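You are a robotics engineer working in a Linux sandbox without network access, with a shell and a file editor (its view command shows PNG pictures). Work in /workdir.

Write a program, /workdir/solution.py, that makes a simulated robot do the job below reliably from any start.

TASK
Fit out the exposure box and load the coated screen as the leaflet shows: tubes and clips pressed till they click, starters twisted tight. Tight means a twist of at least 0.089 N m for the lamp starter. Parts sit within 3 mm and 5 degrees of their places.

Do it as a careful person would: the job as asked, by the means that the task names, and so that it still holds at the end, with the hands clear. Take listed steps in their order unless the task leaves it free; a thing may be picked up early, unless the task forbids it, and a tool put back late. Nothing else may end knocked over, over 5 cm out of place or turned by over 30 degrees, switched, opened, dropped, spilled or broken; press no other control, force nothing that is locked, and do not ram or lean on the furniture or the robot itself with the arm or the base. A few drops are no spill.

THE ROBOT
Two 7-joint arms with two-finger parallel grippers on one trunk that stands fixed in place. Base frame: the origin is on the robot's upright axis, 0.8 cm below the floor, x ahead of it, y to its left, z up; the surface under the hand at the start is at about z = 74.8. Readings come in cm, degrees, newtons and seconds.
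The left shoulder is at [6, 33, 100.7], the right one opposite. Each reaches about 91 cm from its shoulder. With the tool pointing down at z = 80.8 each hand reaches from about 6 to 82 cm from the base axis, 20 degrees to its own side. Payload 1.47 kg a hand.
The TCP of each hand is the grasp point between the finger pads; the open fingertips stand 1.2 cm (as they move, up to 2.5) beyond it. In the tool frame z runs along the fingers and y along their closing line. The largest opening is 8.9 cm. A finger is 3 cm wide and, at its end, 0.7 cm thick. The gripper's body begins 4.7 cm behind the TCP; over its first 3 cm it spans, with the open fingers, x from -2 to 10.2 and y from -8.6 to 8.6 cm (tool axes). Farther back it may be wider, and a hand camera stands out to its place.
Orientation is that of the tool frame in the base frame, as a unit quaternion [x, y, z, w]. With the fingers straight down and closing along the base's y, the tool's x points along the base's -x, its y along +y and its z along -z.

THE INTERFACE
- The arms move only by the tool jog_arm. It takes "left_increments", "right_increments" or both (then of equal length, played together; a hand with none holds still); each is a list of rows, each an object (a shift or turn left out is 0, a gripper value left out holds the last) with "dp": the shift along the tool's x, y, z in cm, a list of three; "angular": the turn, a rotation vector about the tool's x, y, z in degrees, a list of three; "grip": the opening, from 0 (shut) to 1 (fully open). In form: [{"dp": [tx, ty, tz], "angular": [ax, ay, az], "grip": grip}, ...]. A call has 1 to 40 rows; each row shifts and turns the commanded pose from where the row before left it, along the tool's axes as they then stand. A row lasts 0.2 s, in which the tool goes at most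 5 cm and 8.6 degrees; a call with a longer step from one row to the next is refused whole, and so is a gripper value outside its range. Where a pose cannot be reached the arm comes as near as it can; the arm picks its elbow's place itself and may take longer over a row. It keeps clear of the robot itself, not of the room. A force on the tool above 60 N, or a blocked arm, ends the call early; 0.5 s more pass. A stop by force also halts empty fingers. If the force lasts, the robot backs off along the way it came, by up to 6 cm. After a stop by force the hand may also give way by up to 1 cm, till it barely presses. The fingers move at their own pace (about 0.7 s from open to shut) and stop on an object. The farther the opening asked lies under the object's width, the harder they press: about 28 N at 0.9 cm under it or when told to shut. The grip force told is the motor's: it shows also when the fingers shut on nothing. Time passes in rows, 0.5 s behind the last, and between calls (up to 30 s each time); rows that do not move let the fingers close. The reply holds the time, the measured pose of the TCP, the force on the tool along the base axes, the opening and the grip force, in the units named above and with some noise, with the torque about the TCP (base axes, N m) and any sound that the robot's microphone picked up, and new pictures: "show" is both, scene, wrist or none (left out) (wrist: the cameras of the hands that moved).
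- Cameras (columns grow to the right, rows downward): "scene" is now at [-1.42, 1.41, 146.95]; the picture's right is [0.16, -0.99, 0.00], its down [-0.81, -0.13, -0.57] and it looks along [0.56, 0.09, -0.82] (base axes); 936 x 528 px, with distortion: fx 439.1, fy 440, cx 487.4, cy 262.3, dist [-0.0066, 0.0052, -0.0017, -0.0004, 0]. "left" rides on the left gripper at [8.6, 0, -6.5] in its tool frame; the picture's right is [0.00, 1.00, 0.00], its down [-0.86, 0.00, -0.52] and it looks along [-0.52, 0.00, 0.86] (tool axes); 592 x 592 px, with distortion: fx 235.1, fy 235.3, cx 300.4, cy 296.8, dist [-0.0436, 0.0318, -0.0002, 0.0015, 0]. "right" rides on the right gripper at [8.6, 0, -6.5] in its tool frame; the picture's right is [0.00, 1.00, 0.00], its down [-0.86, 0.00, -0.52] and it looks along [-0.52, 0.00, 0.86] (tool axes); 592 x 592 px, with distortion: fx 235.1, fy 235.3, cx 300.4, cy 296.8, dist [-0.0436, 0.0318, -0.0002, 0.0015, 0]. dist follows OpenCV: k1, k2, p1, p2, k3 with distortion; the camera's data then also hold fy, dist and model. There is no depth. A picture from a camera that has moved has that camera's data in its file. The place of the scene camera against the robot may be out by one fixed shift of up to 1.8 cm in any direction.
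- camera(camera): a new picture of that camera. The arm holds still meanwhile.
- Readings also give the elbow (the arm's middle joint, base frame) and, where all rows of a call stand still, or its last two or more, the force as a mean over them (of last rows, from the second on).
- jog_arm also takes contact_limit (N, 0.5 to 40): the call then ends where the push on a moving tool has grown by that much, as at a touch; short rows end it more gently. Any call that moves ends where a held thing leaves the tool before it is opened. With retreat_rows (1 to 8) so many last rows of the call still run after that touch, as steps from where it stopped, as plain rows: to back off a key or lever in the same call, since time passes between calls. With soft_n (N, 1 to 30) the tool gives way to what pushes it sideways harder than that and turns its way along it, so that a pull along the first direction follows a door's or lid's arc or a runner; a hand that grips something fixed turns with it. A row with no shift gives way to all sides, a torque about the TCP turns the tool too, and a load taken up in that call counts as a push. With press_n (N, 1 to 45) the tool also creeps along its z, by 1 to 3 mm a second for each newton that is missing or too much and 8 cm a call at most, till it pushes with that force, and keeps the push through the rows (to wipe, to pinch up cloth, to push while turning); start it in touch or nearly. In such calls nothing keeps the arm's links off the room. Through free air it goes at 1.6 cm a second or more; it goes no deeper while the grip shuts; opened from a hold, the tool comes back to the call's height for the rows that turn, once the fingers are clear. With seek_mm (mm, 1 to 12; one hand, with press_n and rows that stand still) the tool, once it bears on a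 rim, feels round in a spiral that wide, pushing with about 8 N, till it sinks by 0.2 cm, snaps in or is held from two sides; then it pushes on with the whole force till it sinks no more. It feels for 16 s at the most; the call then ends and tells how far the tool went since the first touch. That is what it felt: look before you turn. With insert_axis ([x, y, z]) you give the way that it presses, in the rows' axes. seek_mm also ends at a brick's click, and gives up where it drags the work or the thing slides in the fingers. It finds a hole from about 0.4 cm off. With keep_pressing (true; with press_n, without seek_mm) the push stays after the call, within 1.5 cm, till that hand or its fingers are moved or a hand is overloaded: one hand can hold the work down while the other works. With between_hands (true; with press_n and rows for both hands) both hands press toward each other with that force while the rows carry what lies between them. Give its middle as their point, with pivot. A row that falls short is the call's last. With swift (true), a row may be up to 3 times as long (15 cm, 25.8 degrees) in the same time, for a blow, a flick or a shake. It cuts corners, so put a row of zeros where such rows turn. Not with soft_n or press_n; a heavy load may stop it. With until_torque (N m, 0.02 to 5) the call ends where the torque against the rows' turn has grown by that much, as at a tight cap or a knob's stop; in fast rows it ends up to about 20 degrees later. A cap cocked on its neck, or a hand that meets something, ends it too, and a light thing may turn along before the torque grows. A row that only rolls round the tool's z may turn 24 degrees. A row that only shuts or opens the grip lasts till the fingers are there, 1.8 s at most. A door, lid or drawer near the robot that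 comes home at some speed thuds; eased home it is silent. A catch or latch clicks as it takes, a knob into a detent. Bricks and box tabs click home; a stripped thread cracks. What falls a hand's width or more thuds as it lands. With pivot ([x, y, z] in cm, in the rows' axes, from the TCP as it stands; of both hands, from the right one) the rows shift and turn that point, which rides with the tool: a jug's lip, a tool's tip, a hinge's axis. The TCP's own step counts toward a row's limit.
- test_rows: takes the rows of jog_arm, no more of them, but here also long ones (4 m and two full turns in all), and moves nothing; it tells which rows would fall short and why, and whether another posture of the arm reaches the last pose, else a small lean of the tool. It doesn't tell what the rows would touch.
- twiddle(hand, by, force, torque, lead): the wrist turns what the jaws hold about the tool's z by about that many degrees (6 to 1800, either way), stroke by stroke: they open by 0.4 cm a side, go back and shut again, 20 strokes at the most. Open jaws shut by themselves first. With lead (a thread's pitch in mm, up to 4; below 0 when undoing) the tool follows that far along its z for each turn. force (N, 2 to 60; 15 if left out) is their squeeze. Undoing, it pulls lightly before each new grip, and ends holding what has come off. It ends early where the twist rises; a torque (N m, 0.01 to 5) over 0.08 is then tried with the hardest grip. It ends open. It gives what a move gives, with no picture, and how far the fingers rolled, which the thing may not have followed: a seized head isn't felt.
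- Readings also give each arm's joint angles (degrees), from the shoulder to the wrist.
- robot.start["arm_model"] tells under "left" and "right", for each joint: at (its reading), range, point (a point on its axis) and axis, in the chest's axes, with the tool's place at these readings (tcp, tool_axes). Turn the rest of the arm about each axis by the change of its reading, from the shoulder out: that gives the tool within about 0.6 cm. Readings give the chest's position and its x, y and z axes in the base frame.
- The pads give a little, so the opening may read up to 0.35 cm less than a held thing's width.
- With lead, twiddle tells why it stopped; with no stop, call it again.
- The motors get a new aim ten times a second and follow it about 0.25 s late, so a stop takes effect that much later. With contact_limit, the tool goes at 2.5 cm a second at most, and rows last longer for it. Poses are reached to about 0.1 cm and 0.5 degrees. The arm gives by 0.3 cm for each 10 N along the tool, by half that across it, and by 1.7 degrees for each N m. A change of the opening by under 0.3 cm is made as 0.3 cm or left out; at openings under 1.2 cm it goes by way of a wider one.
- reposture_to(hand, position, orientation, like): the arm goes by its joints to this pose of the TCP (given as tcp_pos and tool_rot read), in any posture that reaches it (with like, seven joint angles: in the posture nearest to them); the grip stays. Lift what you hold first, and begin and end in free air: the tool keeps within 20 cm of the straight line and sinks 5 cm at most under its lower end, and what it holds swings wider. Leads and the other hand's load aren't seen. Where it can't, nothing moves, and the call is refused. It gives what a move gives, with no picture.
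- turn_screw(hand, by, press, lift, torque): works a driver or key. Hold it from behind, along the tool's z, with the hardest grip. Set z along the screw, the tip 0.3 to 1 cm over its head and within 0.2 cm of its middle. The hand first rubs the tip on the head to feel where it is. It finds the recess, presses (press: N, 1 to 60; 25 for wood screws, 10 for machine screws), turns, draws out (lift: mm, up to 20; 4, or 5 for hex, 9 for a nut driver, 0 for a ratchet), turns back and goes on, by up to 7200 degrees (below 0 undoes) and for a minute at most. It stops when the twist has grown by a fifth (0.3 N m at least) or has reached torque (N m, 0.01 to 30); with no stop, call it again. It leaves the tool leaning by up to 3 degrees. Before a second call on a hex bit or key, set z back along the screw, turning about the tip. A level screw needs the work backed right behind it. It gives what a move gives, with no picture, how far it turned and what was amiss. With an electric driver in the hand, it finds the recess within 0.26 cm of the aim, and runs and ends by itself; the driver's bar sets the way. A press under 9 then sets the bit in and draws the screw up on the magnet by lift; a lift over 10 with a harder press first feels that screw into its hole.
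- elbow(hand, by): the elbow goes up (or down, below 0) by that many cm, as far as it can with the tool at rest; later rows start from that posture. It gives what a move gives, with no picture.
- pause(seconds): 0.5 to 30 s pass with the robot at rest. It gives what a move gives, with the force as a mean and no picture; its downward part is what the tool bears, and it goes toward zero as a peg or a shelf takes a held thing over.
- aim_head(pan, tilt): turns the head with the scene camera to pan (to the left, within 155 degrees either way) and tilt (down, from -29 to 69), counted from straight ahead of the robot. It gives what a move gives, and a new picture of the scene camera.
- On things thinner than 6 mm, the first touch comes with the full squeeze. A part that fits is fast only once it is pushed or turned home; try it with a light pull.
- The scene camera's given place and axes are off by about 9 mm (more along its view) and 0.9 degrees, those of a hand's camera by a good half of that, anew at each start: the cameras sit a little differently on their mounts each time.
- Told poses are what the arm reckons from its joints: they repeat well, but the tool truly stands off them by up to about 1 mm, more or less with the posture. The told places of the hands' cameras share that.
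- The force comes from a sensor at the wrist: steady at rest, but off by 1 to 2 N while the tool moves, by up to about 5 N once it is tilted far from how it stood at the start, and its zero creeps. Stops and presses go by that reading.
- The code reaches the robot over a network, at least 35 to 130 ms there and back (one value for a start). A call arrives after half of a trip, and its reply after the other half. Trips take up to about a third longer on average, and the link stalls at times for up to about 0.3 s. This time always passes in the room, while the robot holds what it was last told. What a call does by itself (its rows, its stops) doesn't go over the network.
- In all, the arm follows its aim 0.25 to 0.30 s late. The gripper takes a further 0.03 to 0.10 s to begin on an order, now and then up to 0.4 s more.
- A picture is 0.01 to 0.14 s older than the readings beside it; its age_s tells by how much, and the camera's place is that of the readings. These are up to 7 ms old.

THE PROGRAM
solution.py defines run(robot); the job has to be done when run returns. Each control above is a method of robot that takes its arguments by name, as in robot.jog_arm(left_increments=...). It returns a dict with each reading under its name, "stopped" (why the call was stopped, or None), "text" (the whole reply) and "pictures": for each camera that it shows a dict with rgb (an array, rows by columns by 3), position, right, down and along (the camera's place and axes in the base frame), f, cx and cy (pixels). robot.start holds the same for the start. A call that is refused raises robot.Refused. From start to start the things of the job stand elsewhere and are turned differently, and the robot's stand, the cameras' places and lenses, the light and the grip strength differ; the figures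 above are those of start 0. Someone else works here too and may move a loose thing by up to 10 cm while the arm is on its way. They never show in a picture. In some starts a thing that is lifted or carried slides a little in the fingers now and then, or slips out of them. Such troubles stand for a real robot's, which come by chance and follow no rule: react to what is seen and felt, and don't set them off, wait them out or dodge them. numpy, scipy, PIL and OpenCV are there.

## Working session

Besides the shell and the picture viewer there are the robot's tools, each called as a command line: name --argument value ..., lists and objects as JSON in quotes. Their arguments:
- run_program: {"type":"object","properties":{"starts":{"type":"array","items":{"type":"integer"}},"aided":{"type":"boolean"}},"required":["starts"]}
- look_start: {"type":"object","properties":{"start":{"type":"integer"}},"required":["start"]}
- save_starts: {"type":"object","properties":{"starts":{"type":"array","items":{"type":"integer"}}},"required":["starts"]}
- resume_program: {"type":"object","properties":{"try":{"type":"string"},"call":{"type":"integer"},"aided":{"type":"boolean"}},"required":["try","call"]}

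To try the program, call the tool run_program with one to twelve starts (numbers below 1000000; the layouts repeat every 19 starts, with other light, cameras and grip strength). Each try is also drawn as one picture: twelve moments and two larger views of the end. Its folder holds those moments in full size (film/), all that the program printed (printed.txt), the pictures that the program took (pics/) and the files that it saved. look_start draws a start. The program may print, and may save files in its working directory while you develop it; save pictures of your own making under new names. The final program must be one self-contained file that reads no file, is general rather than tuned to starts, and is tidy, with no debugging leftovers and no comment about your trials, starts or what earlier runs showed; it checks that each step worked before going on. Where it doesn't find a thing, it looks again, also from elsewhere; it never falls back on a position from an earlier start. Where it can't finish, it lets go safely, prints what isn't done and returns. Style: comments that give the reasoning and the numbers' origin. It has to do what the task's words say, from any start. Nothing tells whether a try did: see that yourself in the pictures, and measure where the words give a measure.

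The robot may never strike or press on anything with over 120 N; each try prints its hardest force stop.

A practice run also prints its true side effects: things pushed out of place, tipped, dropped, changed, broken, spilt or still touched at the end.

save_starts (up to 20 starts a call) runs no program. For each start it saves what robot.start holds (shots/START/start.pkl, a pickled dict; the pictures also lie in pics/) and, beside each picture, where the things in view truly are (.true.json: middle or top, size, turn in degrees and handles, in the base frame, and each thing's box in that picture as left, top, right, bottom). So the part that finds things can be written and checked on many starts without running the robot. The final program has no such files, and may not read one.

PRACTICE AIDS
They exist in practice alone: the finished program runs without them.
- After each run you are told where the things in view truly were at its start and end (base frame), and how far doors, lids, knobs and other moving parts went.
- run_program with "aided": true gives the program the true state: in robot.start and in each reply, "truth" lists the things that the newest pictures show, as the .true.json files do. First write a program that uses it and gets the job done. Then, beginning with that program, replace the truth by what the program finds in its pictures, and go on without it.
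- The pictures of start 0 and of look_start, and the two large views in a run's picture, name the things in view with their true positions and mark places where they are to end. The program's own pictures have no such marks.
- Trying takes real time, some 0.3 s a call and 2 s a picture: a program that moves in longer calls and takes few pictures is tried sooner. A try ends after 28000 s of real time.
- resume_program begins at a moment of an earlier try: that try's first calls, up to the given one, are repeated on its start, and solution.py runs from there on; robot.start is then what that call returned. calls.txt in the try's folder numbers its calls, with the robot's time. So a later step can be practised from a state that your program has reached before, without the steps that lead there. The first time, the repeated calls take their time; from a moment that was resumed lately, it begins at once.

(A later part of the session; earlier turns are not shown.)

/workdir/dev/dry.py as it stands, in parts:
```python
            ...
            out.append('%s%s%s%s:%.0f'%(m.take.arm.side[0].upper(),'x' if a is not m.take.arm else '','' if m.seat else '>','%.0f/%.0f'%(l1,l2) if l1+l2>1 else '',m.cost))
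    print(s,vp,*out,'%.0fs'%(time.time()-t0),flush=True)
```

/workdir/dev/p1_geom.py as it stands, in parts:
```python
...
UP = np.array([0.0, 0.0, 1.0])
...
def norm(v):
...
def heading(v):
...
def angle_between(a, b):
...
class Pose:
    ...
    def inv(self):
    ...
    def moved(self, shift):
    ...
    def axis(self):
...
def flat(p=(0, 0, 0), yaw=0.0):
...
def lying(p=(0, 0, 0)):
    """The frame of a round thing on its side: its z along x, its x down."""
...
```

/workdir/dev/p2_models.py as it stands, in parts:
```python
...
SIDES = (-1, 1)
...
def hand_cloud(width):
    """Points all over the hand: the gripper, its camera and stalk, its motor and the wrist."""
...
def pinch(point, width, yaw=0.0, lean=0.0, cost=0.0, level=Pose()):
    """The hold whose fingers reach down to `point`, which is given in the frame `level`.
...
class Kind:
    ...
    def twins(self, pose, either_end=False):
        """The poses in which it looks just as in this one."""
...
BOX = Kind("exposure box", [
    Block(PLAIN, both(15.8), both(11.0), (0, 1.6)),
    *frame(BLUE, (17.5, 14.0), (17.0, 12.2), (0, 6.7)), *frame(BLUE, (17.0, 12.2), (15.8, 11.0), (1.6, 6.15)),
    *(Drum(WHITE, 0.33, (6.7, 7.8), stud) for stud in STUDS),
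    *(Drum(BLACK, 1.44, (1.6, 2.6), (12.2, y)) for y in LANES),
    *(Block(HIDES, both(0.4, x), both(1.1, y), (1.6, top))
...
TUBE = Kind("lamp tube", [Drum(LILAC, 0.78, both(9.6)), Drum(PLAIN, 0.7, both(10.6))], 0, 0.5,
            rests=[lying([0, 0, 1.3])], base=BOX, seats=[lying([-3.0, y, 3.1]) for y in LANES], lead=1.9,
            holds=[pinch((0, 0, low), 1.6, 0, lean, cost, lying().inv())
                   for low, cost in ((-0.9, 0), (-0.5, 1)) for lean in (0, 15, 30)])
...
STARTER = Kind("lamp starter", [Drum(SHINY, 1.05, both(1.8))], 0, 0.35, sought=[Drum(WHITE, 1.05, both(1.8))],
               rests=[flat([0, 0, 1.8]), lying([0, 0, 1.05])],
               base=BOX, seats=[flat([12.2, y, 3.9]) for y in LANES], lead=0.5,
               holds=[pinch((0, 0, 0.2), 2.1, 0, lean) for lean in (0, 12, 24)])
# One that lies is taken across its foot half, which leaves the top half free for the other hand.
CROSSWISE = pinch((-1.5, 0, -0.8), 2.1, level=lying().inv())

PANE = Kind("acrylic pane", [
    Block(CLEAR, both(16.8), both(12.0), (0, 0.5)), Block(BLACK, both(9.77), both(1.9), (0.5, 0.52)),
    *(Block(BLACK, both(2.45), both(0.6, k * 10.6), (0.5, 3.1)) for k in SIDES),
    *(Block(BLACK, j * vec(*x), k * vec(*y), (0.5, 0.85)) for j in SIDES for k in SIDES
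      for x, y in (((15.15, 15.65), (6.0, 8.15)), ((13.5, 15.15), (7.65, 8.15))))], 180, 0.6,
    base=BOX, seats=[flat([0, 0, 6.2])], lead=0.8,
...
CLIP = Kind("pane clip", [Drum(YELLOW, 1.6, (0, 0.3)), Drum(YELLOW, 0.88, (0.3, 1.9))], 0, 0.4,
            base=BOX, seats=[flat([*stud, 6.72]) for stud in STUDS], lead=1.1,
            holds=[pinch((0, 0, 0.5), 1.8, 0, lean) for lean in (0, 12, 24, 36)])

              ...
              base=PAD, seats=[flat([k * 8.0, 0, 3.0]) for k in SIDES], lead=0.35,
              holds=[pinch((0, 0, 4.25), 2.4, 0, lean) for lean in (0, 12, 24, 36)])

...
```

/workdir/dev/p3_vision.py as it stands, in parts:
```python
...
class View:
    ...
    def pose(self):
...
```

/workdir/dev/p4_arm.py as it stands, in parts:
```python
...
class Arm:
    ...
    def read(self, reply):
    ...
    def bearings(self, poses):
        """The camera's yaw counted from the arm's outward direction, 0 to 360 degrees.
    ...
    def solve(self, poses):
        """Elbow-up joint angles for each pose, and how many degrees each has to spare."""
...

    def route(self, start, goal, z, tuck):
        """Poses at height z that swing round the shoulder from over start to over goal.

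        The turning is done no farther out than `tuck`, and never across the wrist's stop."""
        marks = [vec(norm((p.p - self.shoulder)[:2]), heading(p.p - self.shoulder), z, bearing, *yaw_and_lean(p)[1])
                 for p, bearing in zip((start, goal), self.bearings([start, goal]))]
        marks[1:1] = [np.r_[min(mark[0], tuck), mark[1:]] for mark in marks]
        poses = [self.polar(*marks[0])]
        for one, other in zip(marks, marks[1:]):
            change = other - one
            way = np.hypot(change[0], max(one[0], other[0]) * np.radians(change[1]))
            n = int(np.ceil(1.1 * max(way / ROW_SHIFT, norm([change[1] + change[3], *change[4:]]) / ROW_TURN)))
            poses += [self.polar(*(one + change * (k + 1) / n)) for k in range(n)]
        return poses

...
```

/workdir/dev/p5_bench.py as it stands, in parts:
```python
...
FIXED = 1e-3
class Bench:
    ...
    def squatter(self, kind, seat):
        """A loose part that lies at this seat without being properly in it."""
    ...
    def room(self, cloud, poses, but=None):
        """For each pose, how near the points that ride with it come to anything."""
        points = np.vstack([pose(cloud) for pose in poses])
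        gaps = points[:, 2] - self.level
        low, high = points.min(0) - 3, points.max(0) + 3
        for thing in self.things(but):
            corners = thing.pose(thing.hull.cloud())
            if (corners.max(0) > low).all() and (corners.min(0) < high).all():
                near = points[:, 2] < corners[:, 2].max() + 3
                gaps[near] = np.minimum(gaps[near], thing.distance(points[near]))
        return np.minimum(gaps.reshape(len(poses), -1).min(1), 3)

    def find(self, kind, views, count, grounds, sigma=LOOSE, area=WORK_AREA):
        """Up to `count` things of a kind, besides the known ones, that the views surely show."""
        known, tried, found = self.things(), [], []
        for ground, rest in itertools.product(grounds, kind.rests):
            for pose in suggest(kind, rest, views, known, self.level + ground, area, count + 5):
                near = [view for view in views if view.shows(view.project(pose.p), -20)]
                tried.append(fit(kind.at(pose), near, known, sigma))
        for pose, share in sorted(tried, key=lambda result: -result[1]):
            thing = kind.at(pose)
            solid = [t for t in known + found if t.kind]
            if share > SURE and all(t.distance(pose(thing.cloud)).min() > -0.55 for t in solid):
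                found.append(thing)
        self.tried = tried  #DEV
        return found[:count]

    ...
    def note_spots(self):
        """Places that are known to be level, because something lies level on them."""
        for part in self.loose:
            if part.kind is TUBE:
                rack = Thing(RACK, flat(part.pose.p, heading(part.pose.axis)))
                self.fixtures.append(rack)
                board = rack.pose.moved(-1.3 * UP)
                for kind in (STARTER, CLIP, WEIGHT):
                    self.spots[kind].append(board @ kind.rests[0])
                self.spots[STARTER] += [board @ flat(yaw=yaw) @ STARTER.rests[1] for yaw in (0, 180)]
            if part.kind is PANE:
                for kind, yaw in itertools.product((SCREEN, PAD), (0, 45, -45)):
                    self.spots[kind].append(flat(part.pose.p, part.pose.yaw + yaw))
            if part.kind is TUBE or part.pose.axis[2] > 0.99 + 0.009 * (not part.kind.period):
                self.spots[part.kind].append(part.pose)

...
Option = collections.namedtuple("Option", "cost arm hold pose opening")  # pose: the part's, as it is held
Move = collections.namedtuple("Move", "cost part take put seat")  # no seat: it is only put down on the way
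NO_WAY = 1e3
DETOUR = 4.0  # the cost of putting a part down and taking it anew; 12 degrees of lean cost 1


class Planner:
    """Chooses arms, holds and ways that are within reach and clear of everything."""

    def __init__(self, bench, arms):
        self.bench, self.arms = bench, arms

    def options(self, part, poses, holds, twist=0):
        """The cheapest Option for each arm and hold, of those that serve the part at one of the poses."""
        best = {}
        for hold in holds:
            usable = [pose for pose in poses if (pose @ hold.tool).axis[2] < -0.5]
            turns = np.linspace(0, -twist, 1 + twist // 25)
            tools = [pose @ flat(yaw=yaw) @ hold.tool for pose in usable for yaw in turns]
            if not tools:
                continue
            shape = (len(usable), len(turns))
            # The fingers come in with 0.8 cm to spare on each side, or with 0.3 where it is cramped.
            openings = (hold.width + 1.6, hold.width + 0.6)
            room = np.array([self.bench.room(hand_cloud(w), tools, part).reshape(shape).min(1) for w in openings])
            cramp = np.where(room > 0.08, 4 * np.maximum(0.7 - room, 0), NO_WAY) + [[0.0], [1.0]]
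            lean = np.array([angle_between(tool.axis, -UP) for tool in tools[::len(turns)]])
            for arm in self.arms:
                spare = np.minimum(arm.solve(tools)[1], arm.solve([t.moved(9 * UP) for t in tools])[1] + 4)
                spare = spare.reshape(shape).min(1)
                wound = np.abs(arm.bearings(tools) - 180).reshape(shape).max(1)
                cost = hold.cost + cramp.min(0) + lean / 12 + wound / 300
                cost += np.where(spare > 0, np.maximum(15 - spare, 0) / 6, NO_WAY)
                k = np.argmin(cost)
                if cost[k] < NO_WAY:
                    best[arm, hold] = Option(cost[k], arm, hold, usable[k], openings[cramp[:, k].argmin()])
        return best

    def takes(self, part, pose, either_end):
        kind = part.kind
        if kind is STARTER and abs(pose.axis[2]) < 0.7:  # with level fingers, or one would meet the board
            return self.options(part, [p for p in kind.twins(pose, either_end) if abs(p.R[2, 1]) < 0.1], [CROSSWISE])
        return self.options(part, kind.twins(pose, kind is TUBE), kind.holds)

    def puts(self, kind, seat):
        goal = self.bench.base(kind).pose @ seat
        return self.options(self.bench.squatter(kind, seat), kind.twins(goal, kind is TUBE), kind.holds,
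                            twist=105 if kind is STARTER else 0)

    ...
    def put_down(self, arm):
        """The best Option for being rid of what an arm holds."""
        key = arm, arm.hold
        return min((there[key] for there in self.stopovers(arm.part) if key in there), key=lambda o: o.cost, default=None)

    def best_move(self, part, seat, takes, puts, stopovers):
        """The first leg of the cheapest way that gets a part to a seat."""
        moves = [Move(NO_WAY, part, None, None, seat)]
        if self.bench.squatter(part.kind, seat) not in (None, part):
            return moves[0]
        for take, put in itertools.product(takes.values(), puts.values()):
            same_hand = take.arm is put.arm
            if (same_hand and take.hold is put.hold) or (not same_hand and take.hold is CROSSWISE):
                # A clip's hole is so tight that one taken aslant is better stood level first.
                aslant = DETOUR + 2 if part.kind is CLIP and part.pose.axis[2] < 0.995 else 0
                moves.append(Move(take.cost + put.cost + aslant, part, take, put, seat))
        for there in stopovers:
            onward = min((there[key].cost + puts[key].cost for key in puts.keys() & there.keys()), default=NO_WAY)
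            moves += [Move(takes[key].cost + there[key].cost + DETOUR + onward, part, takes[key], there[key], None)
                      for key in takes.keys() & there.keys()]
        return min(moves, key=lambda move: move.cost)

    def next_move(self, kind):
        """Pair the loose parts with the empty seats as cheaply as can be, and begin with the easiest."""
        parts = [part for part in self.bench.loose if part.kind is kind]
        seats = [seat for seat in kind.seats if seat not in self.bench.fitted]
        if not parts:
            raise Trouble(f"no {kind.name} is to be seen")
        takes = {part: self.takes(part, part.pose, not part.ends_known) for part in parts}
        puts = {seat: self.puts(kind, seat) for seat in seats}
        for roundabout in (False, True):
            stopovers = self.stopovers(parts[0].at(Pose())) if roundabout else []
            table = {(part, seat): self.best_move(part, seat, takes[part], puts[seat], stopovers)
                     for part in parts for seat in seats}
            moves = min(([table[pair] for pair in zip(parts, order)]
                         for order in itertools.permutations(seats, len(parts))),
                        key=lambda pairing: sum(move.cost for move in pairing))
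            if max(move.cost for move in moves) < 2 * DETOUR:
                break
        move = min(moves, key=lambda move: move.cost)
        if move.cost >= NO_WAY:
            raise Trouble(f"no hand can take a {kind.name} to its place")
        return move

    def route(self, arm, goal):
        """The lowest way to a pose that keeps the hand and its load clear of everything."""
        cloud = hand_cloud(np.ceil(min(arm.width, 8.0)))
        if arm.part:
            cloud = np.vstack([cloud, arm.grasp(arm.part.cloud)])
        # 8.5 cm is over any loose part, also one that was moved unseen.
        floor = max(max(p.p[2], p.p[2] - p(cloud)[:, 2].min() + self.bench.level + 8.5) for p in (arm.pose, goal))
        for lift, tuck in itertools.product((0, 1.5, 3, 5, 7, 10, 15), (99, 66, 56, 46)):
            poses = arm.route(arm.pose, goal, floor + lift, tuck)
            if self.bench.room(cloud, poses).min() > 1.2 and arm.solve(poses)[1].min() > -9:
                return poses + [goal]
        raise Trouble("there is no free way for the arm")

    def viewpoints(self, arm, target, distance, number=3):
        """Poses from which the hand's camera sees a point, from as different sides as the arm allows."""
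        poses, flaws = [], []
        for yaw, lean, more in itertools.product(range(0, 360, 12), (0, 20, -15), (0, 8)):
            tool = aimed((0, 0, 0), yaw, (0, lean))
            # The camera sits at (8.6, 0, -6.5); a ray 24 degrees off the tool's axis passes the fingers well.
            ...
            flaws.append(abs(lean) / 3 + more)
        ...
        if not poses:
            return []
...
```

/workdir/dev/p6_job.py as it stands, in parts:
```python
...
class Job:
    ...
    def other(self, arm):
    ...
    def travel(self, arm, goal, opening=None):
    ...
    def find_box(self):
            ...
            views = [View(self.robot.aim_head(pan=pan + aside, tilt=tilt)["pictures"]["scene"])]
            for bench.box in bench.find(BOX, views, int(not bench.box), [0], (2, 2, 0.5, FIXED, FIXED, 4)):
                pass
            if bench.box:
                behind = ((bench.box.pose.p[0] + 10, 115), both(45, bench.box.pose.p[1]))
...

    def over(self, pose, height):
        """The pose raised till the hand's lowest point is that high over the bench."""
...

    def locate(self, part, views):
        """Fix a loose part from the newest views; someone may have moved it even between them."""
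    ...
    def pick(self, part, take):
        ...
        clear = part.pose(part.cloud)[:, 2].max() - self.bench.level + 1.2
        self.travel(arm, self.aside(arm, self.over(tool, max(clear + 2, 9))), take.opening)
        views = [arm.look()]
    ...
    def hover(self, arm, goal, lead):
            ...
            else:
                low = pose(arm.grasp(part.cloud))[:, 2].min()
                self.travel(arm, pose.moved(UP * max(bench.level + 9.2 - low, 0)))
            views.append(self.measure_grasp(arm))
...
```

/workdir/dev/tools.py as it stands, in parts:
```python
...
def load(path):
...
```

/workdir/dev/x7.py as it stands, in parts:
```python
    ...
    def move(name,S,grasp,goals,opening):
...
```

View /workdir/tmp/a.png

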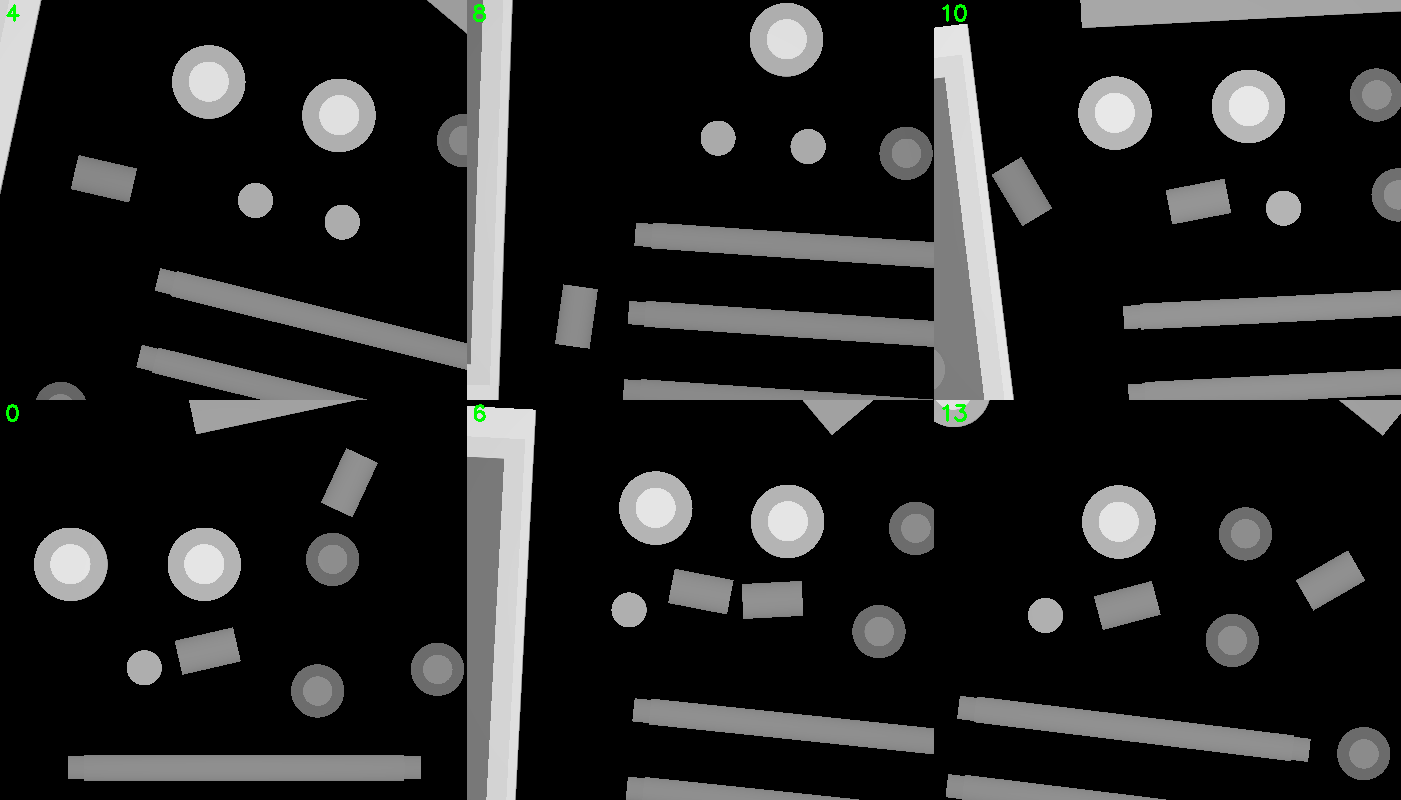

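```bash
cd /workdir/dev; python3 - <<'E'
s=open('p2_models.py').read()
s=s.replace('''CROSSWISE = pinch((-1.5, 0, -0.8), 2.1, level=lying().inv())''','''CROSSWISE = pinch((-1.5, 0, -0.8), 2.1, level=lying().inv())
# Where that hold has no room, it is first fetched out: by its sides or its ends, with the hand off to one side.
FETCHING = [pinch(flat(yaw=yaw)([k * off, 0, -0.85]), width, yaw, k * lean, off + yaw / 180, lying().inv())
            for width, yaw in ((2.1, 0), (3.6, 90)) for k in SIDES
            for off, lean in ((0.2, 0), (1.1, 0), (0.4, 15), (1.7, 15), (0.4, 30), (1.2, 30))]''')
s=s.replace("1.8, 0, lean) for lean in (0, 12, 24, 36)","1.8, 0, lean) for lean in (0, 12, 24, 36, -12, -24)")
s=s.replace("2.4, 0, lean) for lean in (0, 12, 24, 36)","2.4, 0, lean) for lean in (0, 12, 24, 36, -12)")
s=s.replace("2.1, 0, lean) for lean in (0, 12, 24)","2.1, 0, lean) for lean in (0, 12, 24, 33)")
open('p2_models.py','w').write(s)

s=open('p5_bench.py').read()
a=s.index('    def options('); b=s.index('    def puts(')
s=s[:a]+'''    def options(self, part, poses, holds, twist=0):
        """The cheapest Option for each arm and hold, of those that serve the part at one of the poses."""
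        pairs = [(hold, pose) for hold in holds for pose in poses if (pose @ hold.tool).axis[2] < -0.5]
        if not pairs:
            return {}
        turns = [flat(yaw=yaw) for yaw in np.linspace(0, -twist, 1 + twist // 25)]
        tools = [pose @ twisted @ hold.tool for hold, pose in pairs for twisted in turns]

        def least(values):
            return np.reshape(values, (len(pairs), -1)).min(1)

        # The fingers come in with 0.8 cm to spare on each side, or with 0.3 where it is cramped.
        gaps, widths = (1.6, 0.6), np.repeat([hold.width for hold, _ in pairs], len(turns))
        room = np.array([least(self.bench.room([hand_cloud(w + gap) for w in widths], tools, part)) for gap in gaps])
        cramp = np.where(room > 0.08, 4 * np.maximum(0.7 - room, 0), NO_WAY) + [[0.0], [1.0]]
        effort = cramp.min(0) + [hold.cost + angle_between((pose @ hold.tool).axis, -UP) / 12 for hold, pose in pairs]
        best = {}
        for arm in self.arms:
            spare = least(np.minimum(arm.solve(tools)[1], arm.solve([t.moved(9 * UP) for t in tools])[1] + 4))
            wound = -least(-np.abs(arm.bearings(tools) - 180))
            cost = effort + wound / 300 + np.where(spare > 0, np.maximum(15 - spare, 0) / 6, NO_WAY)
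            for k in np.argsort(cost)[:np.sum(cost < NO_WAY)]:
                best.setdefault((arm, pairs[k][0]), Option(cost[k], arm, *pairs[k], widths[k * len(turns)]
                                                           + gaps[cramp[:, k].argmin()]))
        return best

    def takes(self, part, pose, either_end):
        kind = part.kind
        if kind is STARTER and abs(pose.axis[2]) < 0.7:  # its holds are made for a level frame
            poses = [p for p in kind.twins(pose, either_end) if abs(p.R[2, 1]) < 0.1]
            return self.options(part, poses, [CROSSWISE, *FETCHING])
        return self.options(part, kind.twins(pose, kind is TUBE), kind.holds)

'''+s[b:]
a=s.index('    def best_move('); b=s.index('    def next_move(')
s=s[:a]+'''    @staticmethod
    def direct(part, seat, takes, puts):
        """The cheapest move without a stop: one hand and one hold, or a starter passed to the other hand."""
        return min((Move(take.cost + put.cost, part, take, put, seat)
                    for take, put in itertools.product(takes.values(), puts.values())
                    if take.hold is (put.hold if take.arm is put.arm else CROSSWISE)), key=cost_of, default=IMPOSSIBLE)

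    def best_move(self, part, seat, takes, puts, stopovers):
        """The first leg of the cheapest way that gets a part to a seat."""
        if self.bench.squatter(part.kind, seat) not in (None, part):
            return IMPOSSIBLE
        moves = [self.direct(part, seat, takes, puts)]
        if part.kind is CLIP and part.pose.axis[2] < 0.995:  # its hole is tight, so it is better stood level first
            moves[0] = moves[0]._replace(cost=moves[0].cost + 2 * DETOUR)
        for there in stopovers:
            onward = DETOUR + self.direct(part, seat, there, puts).cost
            moves += [Move(takes[key].cost + there[key].cost + onward, part, takes[key], there[key], None)
                      for key in takes if key in there]
        return min(moves, key=cost_of)

'''+s[b:]
s=s.replace("key=lambda move: move.cost)","key=cost_of)").replace("key=lambda o: o.cost","key=cost_of")
s=s.replace("NO_WAY = 1e3\n","NO_WAY = 1e3\nIMPOSSIBLE = Move(NO_WAY, None, None, None, None)\n").replace('''

class Planner:''','''

def cost_of(choice):
    return choice.cost


class Planner:''')
s=s.replace('''        """For each pose, how near the points that ride with it come to anything."""
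        points = np.vstack([pose(cloud) for pose in poses])''','''        """For each pose, how near the points that ride with it come to anything; one cloud, or one each."""
        clouds = np.broadcast_to(cloud, (len(poses), *np.shape(cloud)[-2:]))
        points = np.vstack([pose(own) for pose, own in zip(poses, clouds)])''')
s=s.replace('''        floor = max(max(p.p[2], p.p[2] - p(cloud)[:, 2].min() + self.bench.level + 8.5) for p in (arm.pose, goal))
        for lift, tuck in itertools.product((0, 1.5, 3, 5, 7, 10, 15), (99, 66, 56, 46)):
            poses = arm.route(arm.pose, goal, floor + lift, tuck)
''','''        for height, tuck in itertools.product((8.5, 10, 11.5, 14, 16, 18, 23, 29), (99, 66, 56, 46)):
            poses = arm.route(*(self.bench.over(pose, height, cloud) for pose in (arm.pose, goal)), tuck)
''')
s=s.replace('''    def find(self, kind''','''    def over(self, pose, height, cloud=hand_cloud(4.0)):
        """The pose raised, if need be, till the lowest point that rides with it is that high over the bench."""
        return pose.moved(UP * max(self.level + height - pose(cloud)[:, 2].min(), 0))

    def find(self, kind''')
s=s.replace("(0, 20, -15), (0, 8))","(0, 20, -15, -30), (0, 8))")
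s=s.replace("for yaw in (0, 180)]\n            if part.kind is PANE","for yaw in (0, 90, 180, 270)]\n            if part.kind is PANE")
open('p5_bench.py','w').write(s)

s=open('p4_arm.py').read()
s=s.replace("def route(self, start, goal, z, tuck):","def route(self, start, goal, tuck):").replace("Poses at height z that swing round the shoulder from over start to over goal.","Poses that swing round the shoulder from start to goal.").replace("heading(p.p - self.shoulder), z, bearing,","heading(p.p - self.shoulder), p.p[2], bearing,").replace("way = np.hypot(change[0], max(one[0], other[0]) * np.radians(change[1]))","way = norm([change[0], max(one[0], other[0]) * np.radians(change[1]), change[2]])")
open('p4_arm.py','w').write(s)

s=open('p6_job.py').read()
a=s.index('    def over('); b=s.index('    def locate(')
s=s[:a]+s[b:]
s=s.replace("self.over(","self.bench.over(")
s=s.replace('''                low = pose(arm.grasp(part.cloud))[:, 2].min()
                self.travel(arm, pose.moved(UP * max(bench.level + 9.2 - low, 0)))''','''                self.travel(arm, bench.over(pose, 9.2, arm.grasp(part.cloud)))''')
s=s.replace('''            for bench.box in bench.find(BOX, views, int(not bench.box), [0], (2, 2, 0.5, FIXED, FIXED, 4)):
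                pass
''','''            bench.box = bench.box or next(iter(bench.find(BOX, views, 1, [0], (2, 2, 0.5, FIXED, FIXED, 4))), None)
''')
open('p6_job.py','w').write(s)
s=open('dry.py').read().replace("J.over(","B.over(").replace("    print(s,vp,*out","    out=' '.join(out).split('|'); out=[o for o in out if o[:2]=='st' or re.search('FAIL|NOROUTE|>',o)]\n    print(s,vp,*out"); open('dry.py','w').write(s)
E
cd ..; python3 -c "
import pickle; print([k for k in pickle.load(open('shots/0/start.pkl','rb'))])"; export OMP_NUM_THREADS=1 OPENBLAS_NUM_THREADS=1; python3 dev/dry.py 0 2 4 6 8 9 > /tmp/o1 2>&1 & python3 dev/dry.py 10 11 13 14 15 > /tmp/o2 2>&1; wait; cat /tmp/o1 /tmp/o2
```

```text
['stopped', 'text', 'time_s', 'left_tcp_pos', 'left_tool_rot', 'left_force', 'left_moment', 'left_grip_width', 'left_grip_force', 'left_joint angles', 'left_elbow', 'right_tcp_pos', 'right_tool_rot', 'right_force', 'right_moment', 'right_grip_width', 'right_grip_force', 'right_joint angles', 'right_elbow', 'chest position', 'chest axes', 'head pan, tilt', 'pictures', 'arm_model']
0 [3, 3] st L:1 Rx:2 Rx:4  14s
2 [3, 3] st L:1 Rx:2 Rx:4  13s
4 [3, 3] st R12/12:4 R24/24:7 FAIL  16s
6 [3, 3] st L:1 Lx:3 Rx:5  13s
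8 [3, 3] st L:1 R:1 L>:9 Lx:2  18s
9 [3, 3] st L:1 R:1 Rx:1  pa NOROUTE R40/40:9  14s
10 [3, 3] st R:1 Rx:3 R>15/15:16 Rx:2  18s
11 [3, 3] st L:1 R:1 Rx:2  14s
13 [3, 3] st R:1 Rx:1 Rx:5  14s
14 [3, 3] st L:1 L:1 L:1  14s
15 [3, 3] st Rx:1 Rx:2 L12/12:4  14s
```

```bash
cd /workdir && ls -la dev && wc dev/p*.py && cat dev/build.sh dev/b.sh
```

```text
total 168
drwxr-xr-x  2 agent agent  4096 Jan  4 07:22 .
drwxr-xr-x 10 agent agent  4096 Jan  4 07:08 ..
-rwxr-xr-x  1 agent agent   133 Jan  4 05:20 b.sh
-rw-r--r--  1 agent agent  2025 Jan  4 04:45 base.py
-rwxr-xr-x  1 agent agent   166 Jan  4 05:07 build.sh
-rw-r--r--  1 agent agent  2746 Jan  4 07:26 dry.py
-rw-r--r--  1 agent agent  4766 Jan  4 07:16 lib.py
-rw-r--r--  1 agent agent  9601 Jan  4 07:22 p1_geom.py
-rw-r--r--  1 agent agent  9454 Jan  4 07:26 p2_models.py
-rw-r--r--  1 agent agent 14044 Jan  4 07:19 p3_vision.py
-rw-r--r--  1 agent agent  9780 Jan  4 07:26 p4_arm.py
-rw-r--r--  1 agent agent 14710 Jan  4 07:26 p5_bench.py
-rw-r--r--  1 agent agent 18827 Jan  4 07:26 p6_job.py
-rw-r--r--  1 agent agent  1973 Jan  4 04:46 tools.py
-rw-r--r--  1 agent agent  1560 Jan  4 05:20 x1.py
-rw-r--r--  1 agent agent   490 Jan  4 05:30 x2.py
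-rw-r--r--  1 agent agent  2040 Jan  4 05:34 x3.py
-rw-r--r--  1 agent agent  2427 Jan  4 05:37 x4.py
-rw-r--r--  1 agent agent  1307 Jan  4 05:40 x5.py
-rw-r--r--  1 agent agent  1443 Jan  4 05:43 x6.py
-rw-r--r--  1 agent agent  1652 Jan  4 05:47 x7.py
-rw-r--r--  1 agent agent  1279 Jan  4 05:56 x8.py
-rw-r--r--  1 agent agent  1359 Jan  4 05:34 x_base.py
-rw-r--r--  1 agent agent  2158 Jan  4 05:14 x_cal.py
-rw-r--r--  1 agent agent  2081 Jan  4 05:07 x_survey.py
  253  1191  9601 dev/p1_geom.py
  164  1369  9454 dev/p2_models.py
  264  1936 14044 dev/p3_vision.py
  194  1205  9780 dev/p4_arm.py
  271  1806 14710 dev/p5_bench.py
  394  2148 18827 dev/p6_job.py
 1540  9655 76416 total
#!/bin/bash
# usage: build.sh [extra file]  -> solution.py
cd /workdir; cat dev/p[0-9]*_*.py $1 > solution.py; python3 -m py_compile solution.py && wc -l solution.py
#!/bin/bash
cd /workdir; cat dev/p[0-9]*_*.py dev/x_base.py $1 > solution.py; python3 -m py_compile solution.py && wc -l solution.py
```

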